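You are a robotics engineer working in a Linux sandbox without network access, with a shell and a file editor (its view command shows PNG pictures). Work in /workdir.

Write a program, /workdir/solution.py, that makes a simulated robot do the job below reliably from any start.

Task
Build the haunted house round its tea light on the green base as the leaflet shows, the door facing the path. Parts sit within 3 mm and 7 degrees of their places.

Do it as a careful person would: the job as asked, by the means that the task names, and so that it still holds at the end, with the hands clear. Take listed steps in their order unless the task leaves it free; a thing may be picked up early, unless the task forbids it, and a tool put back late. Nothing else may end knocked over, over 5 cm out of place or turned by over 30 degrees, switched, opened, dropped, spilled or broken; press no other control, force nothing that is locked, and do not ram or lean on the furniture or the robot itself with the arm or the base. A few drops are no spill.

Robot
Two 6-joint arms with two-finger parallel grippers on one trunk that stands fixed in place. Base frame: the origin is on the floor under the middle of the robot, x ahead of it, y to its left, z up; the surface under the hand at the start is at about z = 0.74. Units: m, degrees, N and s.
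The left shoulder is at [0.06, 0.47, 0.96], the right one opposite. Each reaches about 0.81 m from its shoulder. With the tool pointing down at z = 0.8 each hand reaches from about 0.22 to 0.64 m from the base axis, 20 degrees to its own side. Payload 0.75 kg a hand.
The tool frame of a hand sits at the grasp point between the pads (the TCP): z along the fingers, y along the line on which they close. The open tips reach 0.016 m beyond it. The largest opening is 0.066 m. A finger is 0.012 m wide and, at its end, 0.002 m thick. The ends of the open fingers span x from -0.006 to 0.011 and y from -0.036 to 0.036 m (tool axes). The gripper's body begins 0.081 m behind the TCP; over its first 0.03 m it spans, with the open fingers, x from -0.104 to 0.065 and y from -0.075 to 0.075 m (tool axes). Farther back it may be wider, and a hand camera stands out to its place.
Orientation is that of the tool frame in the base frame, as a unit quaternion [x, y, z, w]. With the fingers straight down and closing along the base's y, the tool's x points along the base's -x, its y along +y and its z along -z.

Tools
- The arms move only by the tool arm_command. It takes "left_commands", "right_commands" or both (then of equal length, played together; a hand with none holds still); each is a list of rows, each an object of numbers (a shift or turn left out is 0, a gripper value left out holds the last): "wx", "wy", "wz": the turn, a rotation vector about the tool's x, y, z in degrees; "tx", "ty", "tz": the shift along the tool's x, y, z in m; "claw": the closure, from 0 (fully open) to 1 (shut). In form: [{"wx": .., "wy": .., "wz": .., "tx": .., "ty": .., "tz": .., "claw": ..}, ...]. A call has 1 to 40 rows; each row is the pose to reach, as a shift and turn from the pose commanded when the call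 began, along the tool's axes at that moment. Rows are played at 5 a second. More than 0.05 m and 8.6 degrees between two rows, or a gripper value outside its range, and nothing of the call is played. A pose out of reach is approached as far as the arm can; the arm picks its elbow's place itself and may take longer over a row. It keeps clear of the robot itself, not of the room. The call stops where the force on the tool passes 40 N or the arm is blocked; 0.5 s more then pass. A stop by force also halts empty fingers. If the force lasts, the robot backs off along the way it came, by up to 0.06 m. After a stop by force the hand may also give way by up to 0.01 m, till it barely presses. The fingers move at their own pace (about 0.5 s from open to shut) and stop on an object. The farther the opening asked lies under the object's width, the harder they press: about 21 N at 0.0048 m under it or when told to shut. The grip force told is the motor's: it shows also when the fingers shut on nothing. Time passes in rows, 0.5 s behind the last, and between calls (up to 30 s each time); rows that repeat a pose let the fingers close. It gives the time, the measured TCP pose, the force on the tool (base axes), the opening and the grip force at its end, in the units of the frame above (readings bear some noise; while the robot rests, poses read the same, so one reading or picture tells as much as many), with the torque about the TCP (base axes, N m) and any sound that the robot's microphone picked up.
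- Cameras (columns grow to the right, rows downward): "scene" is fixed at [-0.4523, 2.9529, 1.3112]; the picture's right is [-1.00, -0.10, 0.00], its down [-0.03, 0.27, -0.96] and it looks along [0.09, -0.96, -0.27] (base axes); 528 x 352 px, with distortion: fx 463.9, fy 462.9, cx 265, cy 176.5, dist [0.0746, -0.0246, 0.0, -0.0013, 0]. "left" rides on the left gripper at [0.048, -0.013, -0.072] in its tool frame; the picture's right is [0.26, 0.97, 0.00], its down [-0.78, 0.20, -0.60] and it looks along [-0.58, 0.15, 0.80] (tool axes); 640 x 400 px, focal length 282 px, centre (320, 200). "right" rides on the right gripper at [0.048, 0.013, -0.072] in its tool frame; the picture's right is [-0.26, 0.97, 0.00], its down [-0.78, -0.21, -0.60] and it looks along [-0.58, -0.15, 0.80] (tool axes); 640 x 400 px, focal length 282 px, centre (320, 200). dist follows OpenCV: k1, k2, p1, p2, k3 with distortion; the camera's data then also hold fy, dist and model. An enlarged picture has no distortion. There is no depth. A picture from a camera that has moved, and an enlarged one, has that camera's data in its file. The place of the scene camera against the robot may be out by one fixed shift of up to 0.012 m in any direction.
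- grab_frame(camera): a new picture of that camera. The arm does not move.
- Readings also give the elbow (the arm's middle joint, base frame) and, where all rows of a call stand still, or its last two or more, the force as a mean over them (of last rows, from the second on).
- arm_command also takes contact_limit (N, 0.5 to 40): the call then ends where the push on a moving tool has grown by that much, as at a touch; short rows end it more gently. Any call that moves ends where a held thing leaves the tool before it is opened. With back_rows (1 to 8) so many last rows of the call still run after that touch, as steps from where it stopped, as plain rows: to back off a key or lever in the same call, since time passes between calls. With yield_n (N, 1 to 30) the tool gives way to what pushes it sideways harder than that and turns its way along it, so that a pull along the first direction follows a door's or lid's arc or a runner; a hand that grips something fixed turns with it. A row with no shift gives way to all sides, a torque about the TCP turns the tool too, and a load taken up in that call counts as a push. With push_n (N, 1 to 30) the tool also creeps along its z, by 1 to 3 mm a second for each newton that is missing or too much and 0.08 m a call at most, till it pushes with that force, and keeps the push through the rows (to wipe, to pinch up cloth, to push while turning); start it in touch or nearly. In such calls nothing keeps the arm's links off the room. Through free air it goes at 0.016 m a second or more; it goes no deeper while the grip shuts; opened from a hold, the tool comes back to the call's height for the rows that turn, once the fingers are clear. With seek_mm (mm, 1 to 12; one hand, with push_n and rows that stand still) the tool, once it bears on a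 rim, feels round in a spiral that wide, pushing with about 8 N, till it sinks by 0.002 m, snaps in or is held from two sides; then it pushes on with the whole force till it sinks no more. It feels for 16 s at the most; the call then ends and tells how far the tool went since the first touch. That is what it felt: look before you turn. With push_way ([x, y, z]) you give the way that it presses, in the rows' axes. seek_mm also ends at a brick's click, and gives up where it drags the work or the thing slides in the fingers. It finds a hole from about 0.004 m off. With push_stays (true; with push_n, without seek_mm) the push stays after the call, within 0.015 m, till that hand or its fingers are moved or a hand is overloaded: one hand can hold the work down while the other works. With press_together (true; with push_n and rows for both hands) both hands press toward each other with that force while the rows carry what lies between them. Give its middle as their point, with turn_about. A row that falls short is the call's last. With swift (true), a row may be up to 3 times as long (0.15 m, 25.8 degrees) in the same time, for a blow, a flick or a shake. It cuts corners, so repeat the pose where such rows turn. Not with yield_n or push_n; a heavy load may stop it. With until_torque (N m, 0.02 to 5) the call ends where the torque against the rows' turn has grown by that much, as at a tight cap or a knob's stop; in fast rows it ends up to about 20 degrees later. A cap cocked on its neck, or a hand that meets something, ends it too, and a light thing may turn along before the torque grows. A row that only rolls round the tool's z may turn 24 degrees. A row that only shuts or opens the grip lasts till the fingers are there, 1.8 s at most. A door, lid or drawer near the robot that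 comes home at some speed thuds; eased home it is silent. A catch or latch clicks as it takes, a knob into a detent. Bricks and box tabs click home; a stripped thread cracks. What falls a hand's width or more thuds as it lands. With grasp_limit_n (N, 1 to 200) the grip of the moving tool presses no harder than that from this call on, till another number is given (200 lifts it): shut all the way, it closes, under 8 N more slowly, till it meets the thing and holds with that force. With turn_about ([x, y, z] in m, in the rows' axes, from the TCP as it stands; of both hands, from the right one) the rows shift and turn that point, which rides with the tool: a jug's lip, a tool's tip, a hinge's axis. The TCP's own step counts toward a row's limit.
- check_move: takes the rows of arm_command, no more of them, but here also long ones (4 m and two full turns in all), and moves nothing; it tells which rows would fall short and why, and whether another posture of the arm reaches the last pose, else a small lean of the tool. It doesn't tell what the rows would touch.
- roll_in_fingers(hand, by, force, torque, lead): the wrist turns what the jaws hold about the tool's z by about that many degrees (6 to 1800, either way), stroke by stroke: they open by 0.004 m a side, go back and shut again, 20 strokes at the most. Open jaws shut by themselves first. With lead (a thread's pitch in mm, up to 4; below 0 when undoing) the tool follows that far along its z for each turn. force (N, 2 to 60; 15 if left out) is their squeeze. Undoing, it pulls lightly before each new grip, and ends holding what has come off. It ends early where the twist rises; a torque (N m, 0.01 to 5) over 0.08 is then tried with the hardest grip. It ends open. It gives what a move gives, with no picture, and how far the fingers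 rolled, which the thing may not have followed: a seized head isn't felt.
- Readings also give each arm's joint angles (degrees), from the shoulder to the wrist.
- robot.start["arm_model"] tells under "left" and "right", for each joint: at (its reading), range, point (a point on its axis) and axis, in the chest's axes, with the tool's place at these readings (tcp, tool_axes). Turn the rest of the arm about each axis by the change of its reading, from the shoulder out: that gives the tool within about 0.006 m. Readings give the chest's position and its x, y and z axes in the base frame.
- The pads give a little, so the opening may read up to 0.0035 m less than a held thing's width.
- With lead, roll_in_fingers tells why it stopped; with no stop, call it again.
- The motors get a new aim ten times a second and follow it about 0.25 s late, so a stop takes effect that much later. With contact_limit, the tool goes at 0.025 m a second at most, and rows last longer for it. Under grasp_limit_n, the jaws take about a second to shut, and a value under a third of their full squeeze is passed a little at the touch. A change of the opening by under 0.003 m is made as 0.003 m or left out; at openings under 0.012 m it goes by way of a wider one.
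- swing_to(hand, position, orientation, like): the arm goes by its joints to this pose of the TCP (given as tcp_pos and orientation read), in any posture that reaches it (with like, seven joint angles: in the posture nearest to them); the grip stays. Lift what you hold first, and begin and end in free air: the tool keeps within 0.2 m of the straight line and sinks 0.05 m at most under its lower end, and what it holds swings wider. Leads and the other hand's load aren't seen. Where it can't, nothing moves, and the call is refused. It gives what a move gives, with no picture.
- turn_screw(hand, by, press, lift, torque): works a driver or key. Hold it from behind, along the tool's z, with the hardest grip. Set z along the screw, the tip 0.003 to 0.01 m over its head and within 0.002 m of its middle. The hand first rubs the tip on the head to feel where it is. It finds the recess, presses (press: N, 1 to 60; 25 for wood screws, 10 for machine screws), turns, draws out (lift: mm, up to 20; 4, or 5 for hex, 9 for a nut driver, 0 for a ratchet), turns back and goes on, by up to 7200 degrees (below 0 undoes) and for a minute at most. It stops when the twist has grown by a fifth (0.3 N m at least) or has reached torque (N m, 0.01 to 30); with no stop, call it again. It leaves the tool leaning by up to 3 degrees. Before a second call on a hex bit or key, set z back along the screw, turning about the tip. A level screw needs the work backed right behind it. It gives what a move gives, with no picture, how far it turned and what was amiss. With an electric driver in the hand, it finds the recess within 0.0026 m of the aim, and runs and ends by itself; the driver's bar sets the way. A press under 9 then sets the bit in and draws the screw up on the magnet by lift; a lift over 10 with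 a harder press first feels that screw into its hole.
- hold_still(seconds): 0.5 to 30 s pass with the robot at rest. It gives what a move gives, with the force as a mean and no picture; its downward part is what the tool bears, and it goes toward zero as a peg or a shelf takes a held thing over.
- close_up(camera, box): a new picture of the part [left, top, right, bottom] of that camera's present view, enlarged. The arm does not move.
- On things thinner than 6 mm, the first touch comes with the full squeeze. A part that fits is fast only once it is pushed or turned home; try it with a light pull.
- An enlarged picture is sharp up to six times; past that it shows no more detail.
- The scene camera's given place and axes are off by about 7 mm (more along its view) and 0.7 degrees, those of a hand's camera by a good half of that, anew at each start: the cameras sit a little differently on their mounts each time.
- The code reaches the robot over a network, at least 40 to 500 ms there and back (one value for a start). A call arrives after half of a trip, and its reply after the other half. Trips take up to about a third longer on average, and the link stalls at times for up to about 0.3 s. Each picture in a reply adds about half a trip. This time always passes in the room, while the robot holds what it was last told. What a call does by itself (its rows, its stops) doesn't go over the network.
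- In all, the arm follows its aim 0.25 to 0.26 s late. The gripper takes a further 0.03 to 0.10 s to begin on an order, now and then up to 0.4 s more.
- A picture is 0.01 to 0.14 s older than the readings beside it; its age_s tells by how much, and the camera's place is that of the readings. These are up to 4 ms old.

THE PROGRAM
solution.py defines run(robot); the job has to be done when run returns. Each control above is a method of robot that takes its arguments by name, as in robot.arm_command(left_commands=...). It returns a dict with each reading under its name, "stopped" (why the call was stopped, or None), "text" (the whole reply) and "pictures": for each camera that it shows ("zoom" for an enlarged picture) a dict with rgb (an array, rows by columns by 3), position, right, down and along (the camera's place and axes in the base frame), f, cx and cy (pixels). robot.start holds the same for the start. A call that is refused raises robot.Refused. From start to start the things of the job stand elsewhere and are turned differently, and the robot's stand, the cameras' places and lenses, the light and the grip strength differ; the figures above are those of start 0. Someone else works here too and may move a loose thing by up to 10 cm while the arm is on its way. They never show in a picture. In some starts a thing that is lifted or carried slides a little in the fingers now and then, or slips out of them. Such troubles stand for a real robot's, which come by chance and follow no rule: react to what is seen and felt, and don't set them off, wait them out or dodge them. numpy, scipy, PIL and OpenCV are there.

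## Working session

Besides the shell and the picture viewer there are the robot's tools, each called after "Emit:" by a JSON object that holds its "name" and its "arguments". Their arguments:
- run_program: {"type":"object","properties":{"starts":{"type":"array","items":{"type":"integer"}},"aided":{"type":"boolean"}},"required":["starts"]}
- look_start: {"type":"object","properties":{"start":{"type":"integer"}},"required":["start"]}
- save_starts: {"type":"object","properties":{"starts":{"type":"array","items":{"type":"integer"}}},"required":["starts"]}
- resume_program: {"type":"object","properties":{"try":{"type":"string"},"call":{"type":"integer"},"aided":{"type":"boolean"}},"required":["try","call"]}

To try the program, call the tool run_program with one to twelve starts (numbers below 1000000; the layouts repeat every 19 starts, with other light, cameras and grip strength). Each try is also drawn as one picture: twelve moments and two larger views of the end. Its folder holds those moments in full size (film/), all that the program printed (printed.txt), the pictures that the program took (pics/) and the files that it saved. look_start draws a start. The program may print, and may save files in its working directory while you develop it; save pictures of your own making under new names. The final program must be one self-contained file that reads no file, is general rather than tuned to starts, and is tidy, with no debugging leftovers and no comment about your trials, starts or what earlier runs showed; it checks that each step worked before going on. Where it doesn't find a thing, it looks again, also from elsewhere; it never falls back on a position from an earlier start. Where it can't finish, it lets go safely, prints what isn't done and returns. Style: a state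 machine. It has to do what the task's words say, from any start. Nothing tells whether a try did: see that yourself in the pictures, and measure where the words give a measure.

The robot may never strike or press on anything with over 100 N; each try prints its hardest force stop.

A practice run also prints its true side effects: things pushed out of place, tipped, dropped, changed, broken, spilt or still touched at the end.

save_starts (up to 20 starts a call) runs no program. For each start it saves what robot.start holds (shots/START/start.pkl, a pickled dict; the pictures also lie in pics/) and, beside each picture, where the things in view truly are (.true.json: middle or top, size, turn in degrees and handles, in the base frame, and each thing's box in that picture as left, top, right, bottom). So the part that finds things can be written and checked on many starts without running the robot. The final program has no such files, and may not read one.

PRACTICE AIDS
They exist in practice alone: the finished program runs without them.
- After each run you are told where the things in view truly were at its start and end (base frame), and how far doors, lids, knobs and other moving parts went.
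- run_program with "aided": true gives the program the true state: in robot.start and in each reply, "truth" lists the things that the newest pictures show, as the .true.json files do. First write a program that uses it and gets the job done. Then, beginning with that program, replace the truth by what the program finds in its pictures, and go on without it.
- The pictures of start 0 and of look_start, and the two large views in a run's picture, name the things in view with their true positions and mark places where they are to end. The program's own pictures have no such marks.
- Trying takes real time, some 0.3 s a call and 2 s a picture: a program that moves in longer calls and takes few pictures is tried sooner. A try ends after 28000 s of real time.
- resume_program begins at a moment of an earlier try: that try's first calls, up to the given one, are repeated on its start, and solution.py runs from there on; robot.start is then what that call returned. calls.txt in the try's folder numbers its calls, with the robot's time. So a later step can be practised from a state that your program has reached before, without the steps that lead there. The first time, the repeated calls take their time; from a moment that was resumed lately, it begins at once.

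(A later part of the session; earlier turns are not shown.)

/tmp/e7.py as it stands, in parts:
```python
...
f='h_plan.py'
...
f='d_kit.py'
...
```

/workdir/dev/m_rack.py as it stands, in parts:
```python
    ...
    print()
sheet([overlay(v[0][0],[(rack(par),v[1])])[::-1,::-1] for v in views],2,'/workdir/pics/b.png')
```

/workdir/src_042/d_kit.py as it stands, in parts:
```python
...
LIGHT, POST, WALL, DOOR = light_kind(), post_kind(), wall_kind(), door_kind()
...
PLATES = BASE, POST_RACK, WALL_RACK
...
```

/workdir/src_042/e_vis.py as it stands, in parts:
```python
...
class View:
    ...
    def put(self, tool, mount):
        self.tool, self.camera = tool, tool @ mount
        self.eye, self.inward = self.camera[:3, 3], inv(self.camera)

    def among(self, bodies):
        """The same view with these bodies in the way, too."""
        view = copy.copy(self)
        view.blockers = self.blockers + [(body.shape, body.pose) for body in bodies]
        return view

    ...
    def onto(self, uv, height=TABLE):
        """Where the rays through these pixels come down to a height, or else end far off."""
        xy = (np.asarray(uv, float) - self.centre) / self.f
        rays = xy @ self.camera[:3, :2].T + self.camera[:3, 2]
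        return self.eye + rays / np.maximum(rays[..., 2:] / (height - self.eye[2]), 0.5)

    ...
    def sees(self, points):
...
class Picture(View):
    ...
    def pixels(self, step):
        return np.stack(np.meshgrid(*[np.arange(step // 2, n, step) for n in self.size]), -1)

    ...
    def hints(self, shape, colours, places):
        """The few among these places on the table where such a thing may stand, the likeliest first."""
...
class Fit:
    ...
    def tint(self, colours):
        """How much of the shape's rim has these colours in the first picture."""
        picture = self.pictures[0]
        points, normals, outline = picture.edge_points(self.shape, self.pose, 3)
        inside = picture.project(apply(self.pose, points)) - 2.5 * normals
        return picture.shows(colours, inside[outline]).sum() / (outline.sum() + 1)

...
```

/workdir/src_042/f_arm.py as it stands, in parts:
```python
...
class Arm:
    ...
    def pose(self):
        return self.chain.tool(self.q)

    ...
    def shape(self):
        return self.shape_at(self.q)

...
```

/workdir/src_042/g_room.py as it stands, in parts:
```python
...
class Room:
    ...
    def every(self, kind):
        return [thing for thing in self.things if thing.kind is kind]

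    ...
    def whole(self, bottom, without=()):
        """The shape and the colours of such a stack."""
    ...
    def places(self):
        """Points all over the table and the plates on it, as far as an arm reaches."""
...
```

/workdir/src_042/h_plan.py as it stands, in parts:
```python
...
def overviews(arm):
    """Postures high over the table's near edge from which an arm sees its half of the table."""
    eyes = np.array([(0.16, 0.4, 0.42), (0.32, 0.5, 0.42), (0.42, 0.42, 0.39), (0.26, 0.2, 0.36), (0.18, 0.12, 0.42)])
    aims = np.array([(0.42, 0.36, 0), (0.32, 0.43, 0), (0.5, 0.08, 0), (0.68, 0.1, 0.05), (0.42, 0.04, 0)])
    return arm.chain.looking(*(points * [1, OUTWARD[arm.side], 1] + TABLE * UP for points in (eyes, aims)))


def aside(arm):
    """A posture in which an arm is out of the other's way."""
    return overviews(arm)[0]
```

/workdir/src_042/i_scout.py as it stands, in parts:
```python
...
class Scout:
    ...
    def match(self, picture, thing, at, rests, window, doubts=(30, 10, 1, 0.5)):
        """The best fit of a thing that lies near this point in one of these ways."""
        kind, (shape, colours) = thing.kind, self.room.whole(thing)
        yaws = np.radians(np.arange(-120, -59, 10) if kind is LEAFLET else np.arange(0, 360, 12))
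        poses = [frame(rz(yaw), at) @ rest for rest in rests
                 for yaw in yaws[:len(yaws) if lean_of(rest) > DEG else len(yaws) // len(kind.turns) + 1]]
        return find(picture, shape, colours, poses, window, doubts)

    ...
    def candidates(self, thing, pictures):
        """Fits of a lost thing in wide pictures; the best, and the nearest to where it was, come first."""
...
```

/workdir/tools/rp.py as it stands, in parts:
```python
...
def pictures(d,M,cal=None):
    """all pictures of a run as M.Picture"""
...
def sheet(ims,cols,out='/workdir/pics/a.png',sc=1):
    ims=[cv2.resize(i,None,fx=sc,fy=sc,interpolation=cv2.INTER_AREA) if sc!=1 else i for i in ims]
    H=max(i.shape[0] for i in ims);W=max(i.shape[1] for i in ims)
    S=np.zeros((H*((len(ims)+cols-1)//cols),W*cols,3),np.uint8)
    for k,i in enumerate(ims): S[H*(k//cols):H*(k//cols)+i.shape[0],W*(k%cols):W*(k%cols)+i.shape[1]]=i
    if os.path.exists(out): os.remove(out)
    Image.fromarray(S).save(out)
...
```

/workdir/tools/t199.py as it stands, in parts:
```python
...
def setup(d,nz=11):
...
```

View /workdir/pics/m206.png

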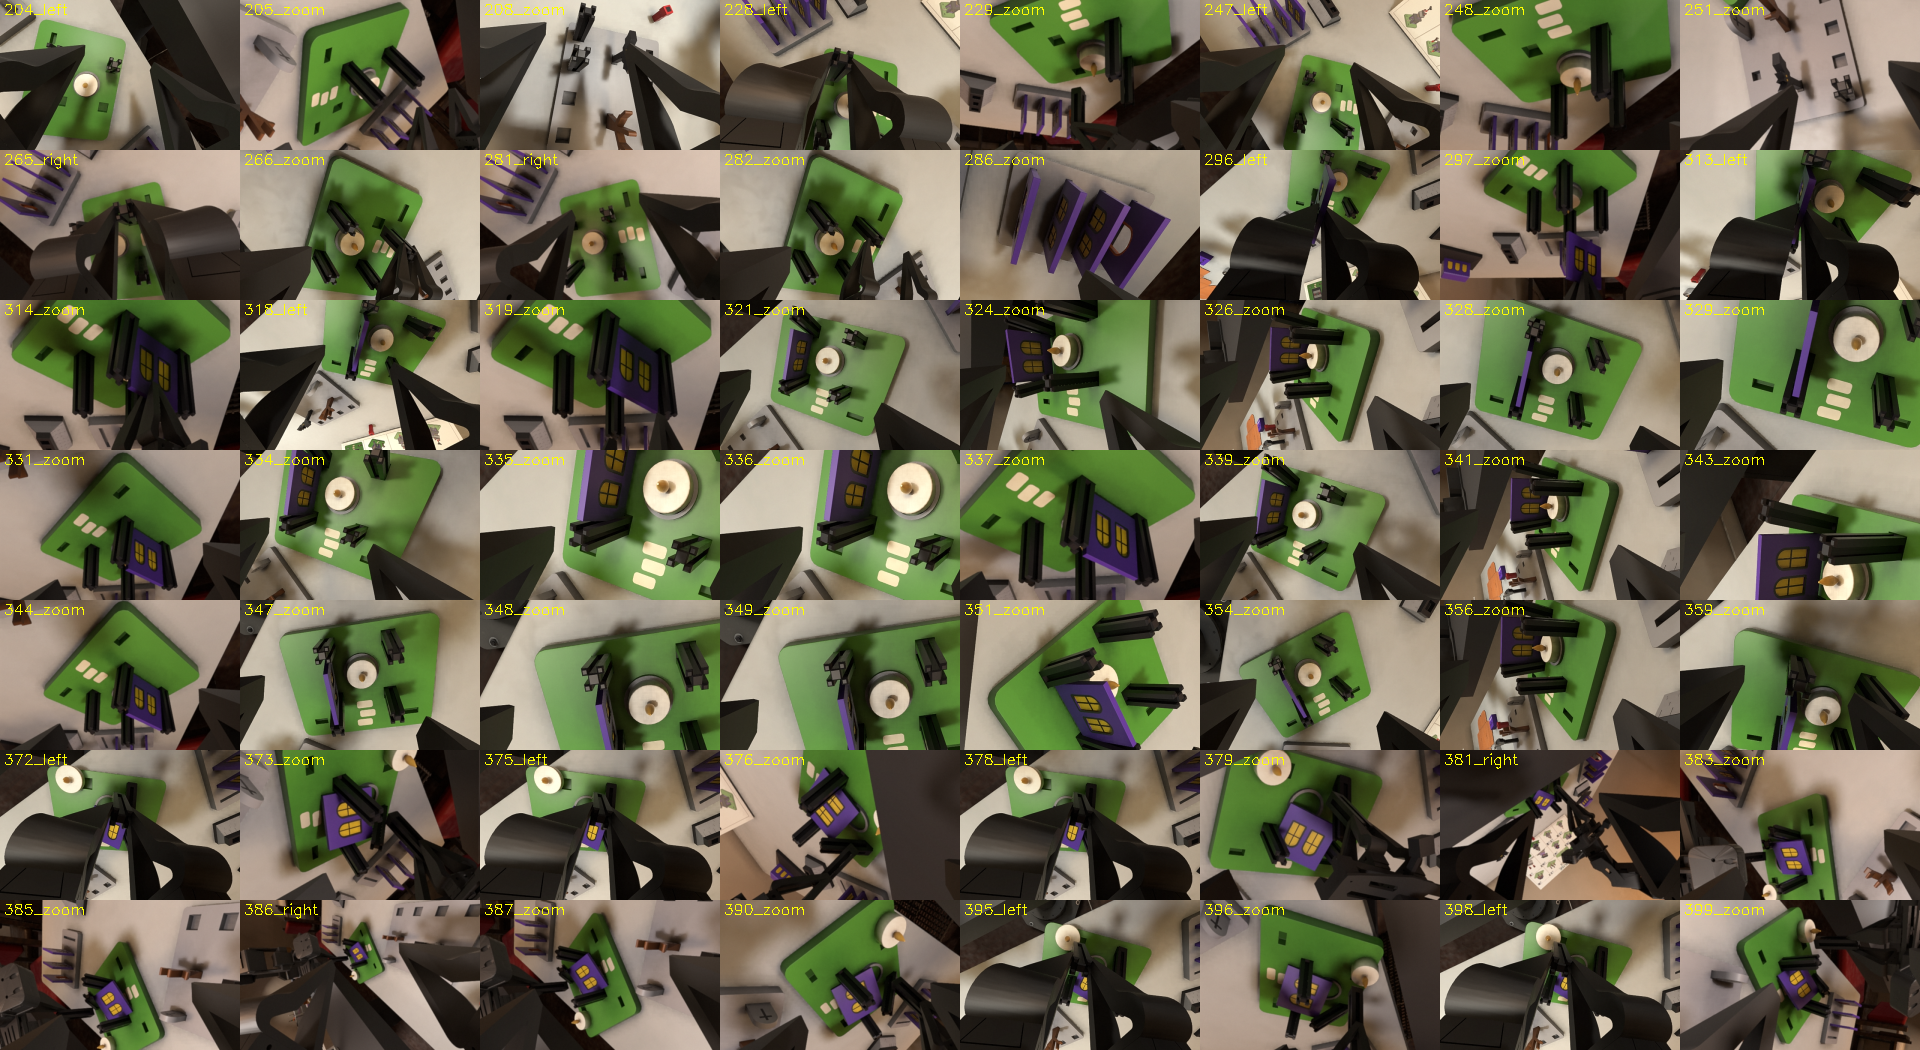

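```bash
cd /workdir/tools; export OMP_NUM_THREADS=1; cat > t199b.py <<'E'
from t199 import *
b,mk,F=setup('/workdir/runs/042_start199'); room=b.room; L,R=room.arms
for P in b.pictures:
    o=R if P.side=='left' else L; o.q=aside(o) if P.side=='left' else overviews(o)[0]
    P.blockers=P.blockers+[(o.shape,o.pose)]
for th in room.things[1:6]: th.put(b.scout.candidates(th,b.pictures)[0].pose)
th=room.every(LIGHT)[0]; shape,colours=room.whole(th)
solids=[o for o in room.solids() if o.kind not in PLATES or o.kind.colours[0] in colours]
for P in b.pictures:
    V=P.among(room.solids())
    print(P.call,V.sees(np.array([[.218,.391,.757]])),[(h[:2].round(2).tolist(),round(float(b.scout.match(V,th,h,LIGHT.rests,0.5*shape.radius).worth),1)) for h in P.among(solids).hints(shape,colours,room.places())])
print([(f.pose[:2,3].round(3).tolist(),round(float(f.worth),1),round(float(f.tint(colours)),2),f.pictures[0].call) for f in b.scout.candidates(th,b.pictures)])
P=b.pictures[3]; sheet([P.rgb,np.dstack([P.among(room.solids()).sees(P.onto(P.pixels(1)).reshape(-1,3)).reshape(400,640)]*3).astype(np.uint8)*P.rgb],2,'/workdir/pics/b.png')
E
python t199b.py
```

```text
005_left [False] [([0.62, 0.2], -0.9), ([0.21, -0.23], -0.8), ([0.22, -0.2], -0.8)]
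007_left [False] [([0.65, -0.58], -0.5), ([0.7, 0.18], 0.0), ([0.69, -0.55], 0.1)]
010_left [False] [([0.7, 0.18], -0.1), ([0.42, -0.37], 0.1), ([0.48, -0.38], -1.3)]
012_left [ True] [([0.22, 0.39], 1.9), ([0.36, -0.04], -0.3), ([0.27, 0.21], -1.4)]
015_left [False] [([0.63, 0.48], -1.7), ([0.42, 0.44], -1.3), ([0.29, 0.5], -1.3)]
017_right [False] [([0.3, 0.02], 0.9), ([0.77, -0.53], 0.2), ([0.21, 0.38], 1.7)]
020_right [False] []
022_right [False] [([0.61, 0.47], 0.2), ([0.76, -0.18], -1.6), ([0.7, -0.24], -0.8)]
025_right [False] [([0.4, -0.47], 2.0), ([0.27, -0.37], -0.9), ([0.23, -0.39], -1.0)]
027_right [False] [([0.38, -0.39], -1.3), ([0.4, -0.47], 2.4), ([0.34, -0.56], 0.4)]
[([0.391, -0.468], 2.4, 0.29, '027_right'), ([0.328, -0.561], -0.2, 0.96, '027_right'), ([0.766, -0.559], -0.7, 0.29, '017_right'), ([0.218, 0.391], -1.0, 0.69, '012_left'), ([0.285, 0.015], -1.4, 0.65, '017_right')]
```

```bash
cd /workdir; cmp solution.py runs/042_start212/solution.py && echo same; grep -n -i "trial\|start [0-9]\|run 0\|debug\|truth\|pickle\|open(" solution.py | head; grep -n "^import\|^from" solution.py; grep -c "print(" solution.py
```

```text
same
7:import collections
8:import contextlib
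9:import copy
10:import functools
11:import itertools
13:import cv2
14:import numpy as np
15:from numpy.lib.stride_tricks import sliding_window_view
16:from scipy.linalg import block_diag
17:from scipy.sparse import csr_matrix
18:from scipy.sparse.csgraph import dijkstra
19:from scipy.spatial import ConvexHull, Delaunay, cKDTree
20:from scipy.spatial.distance import cdist
21:from scipy.spatial.transform import Rotation
2
```

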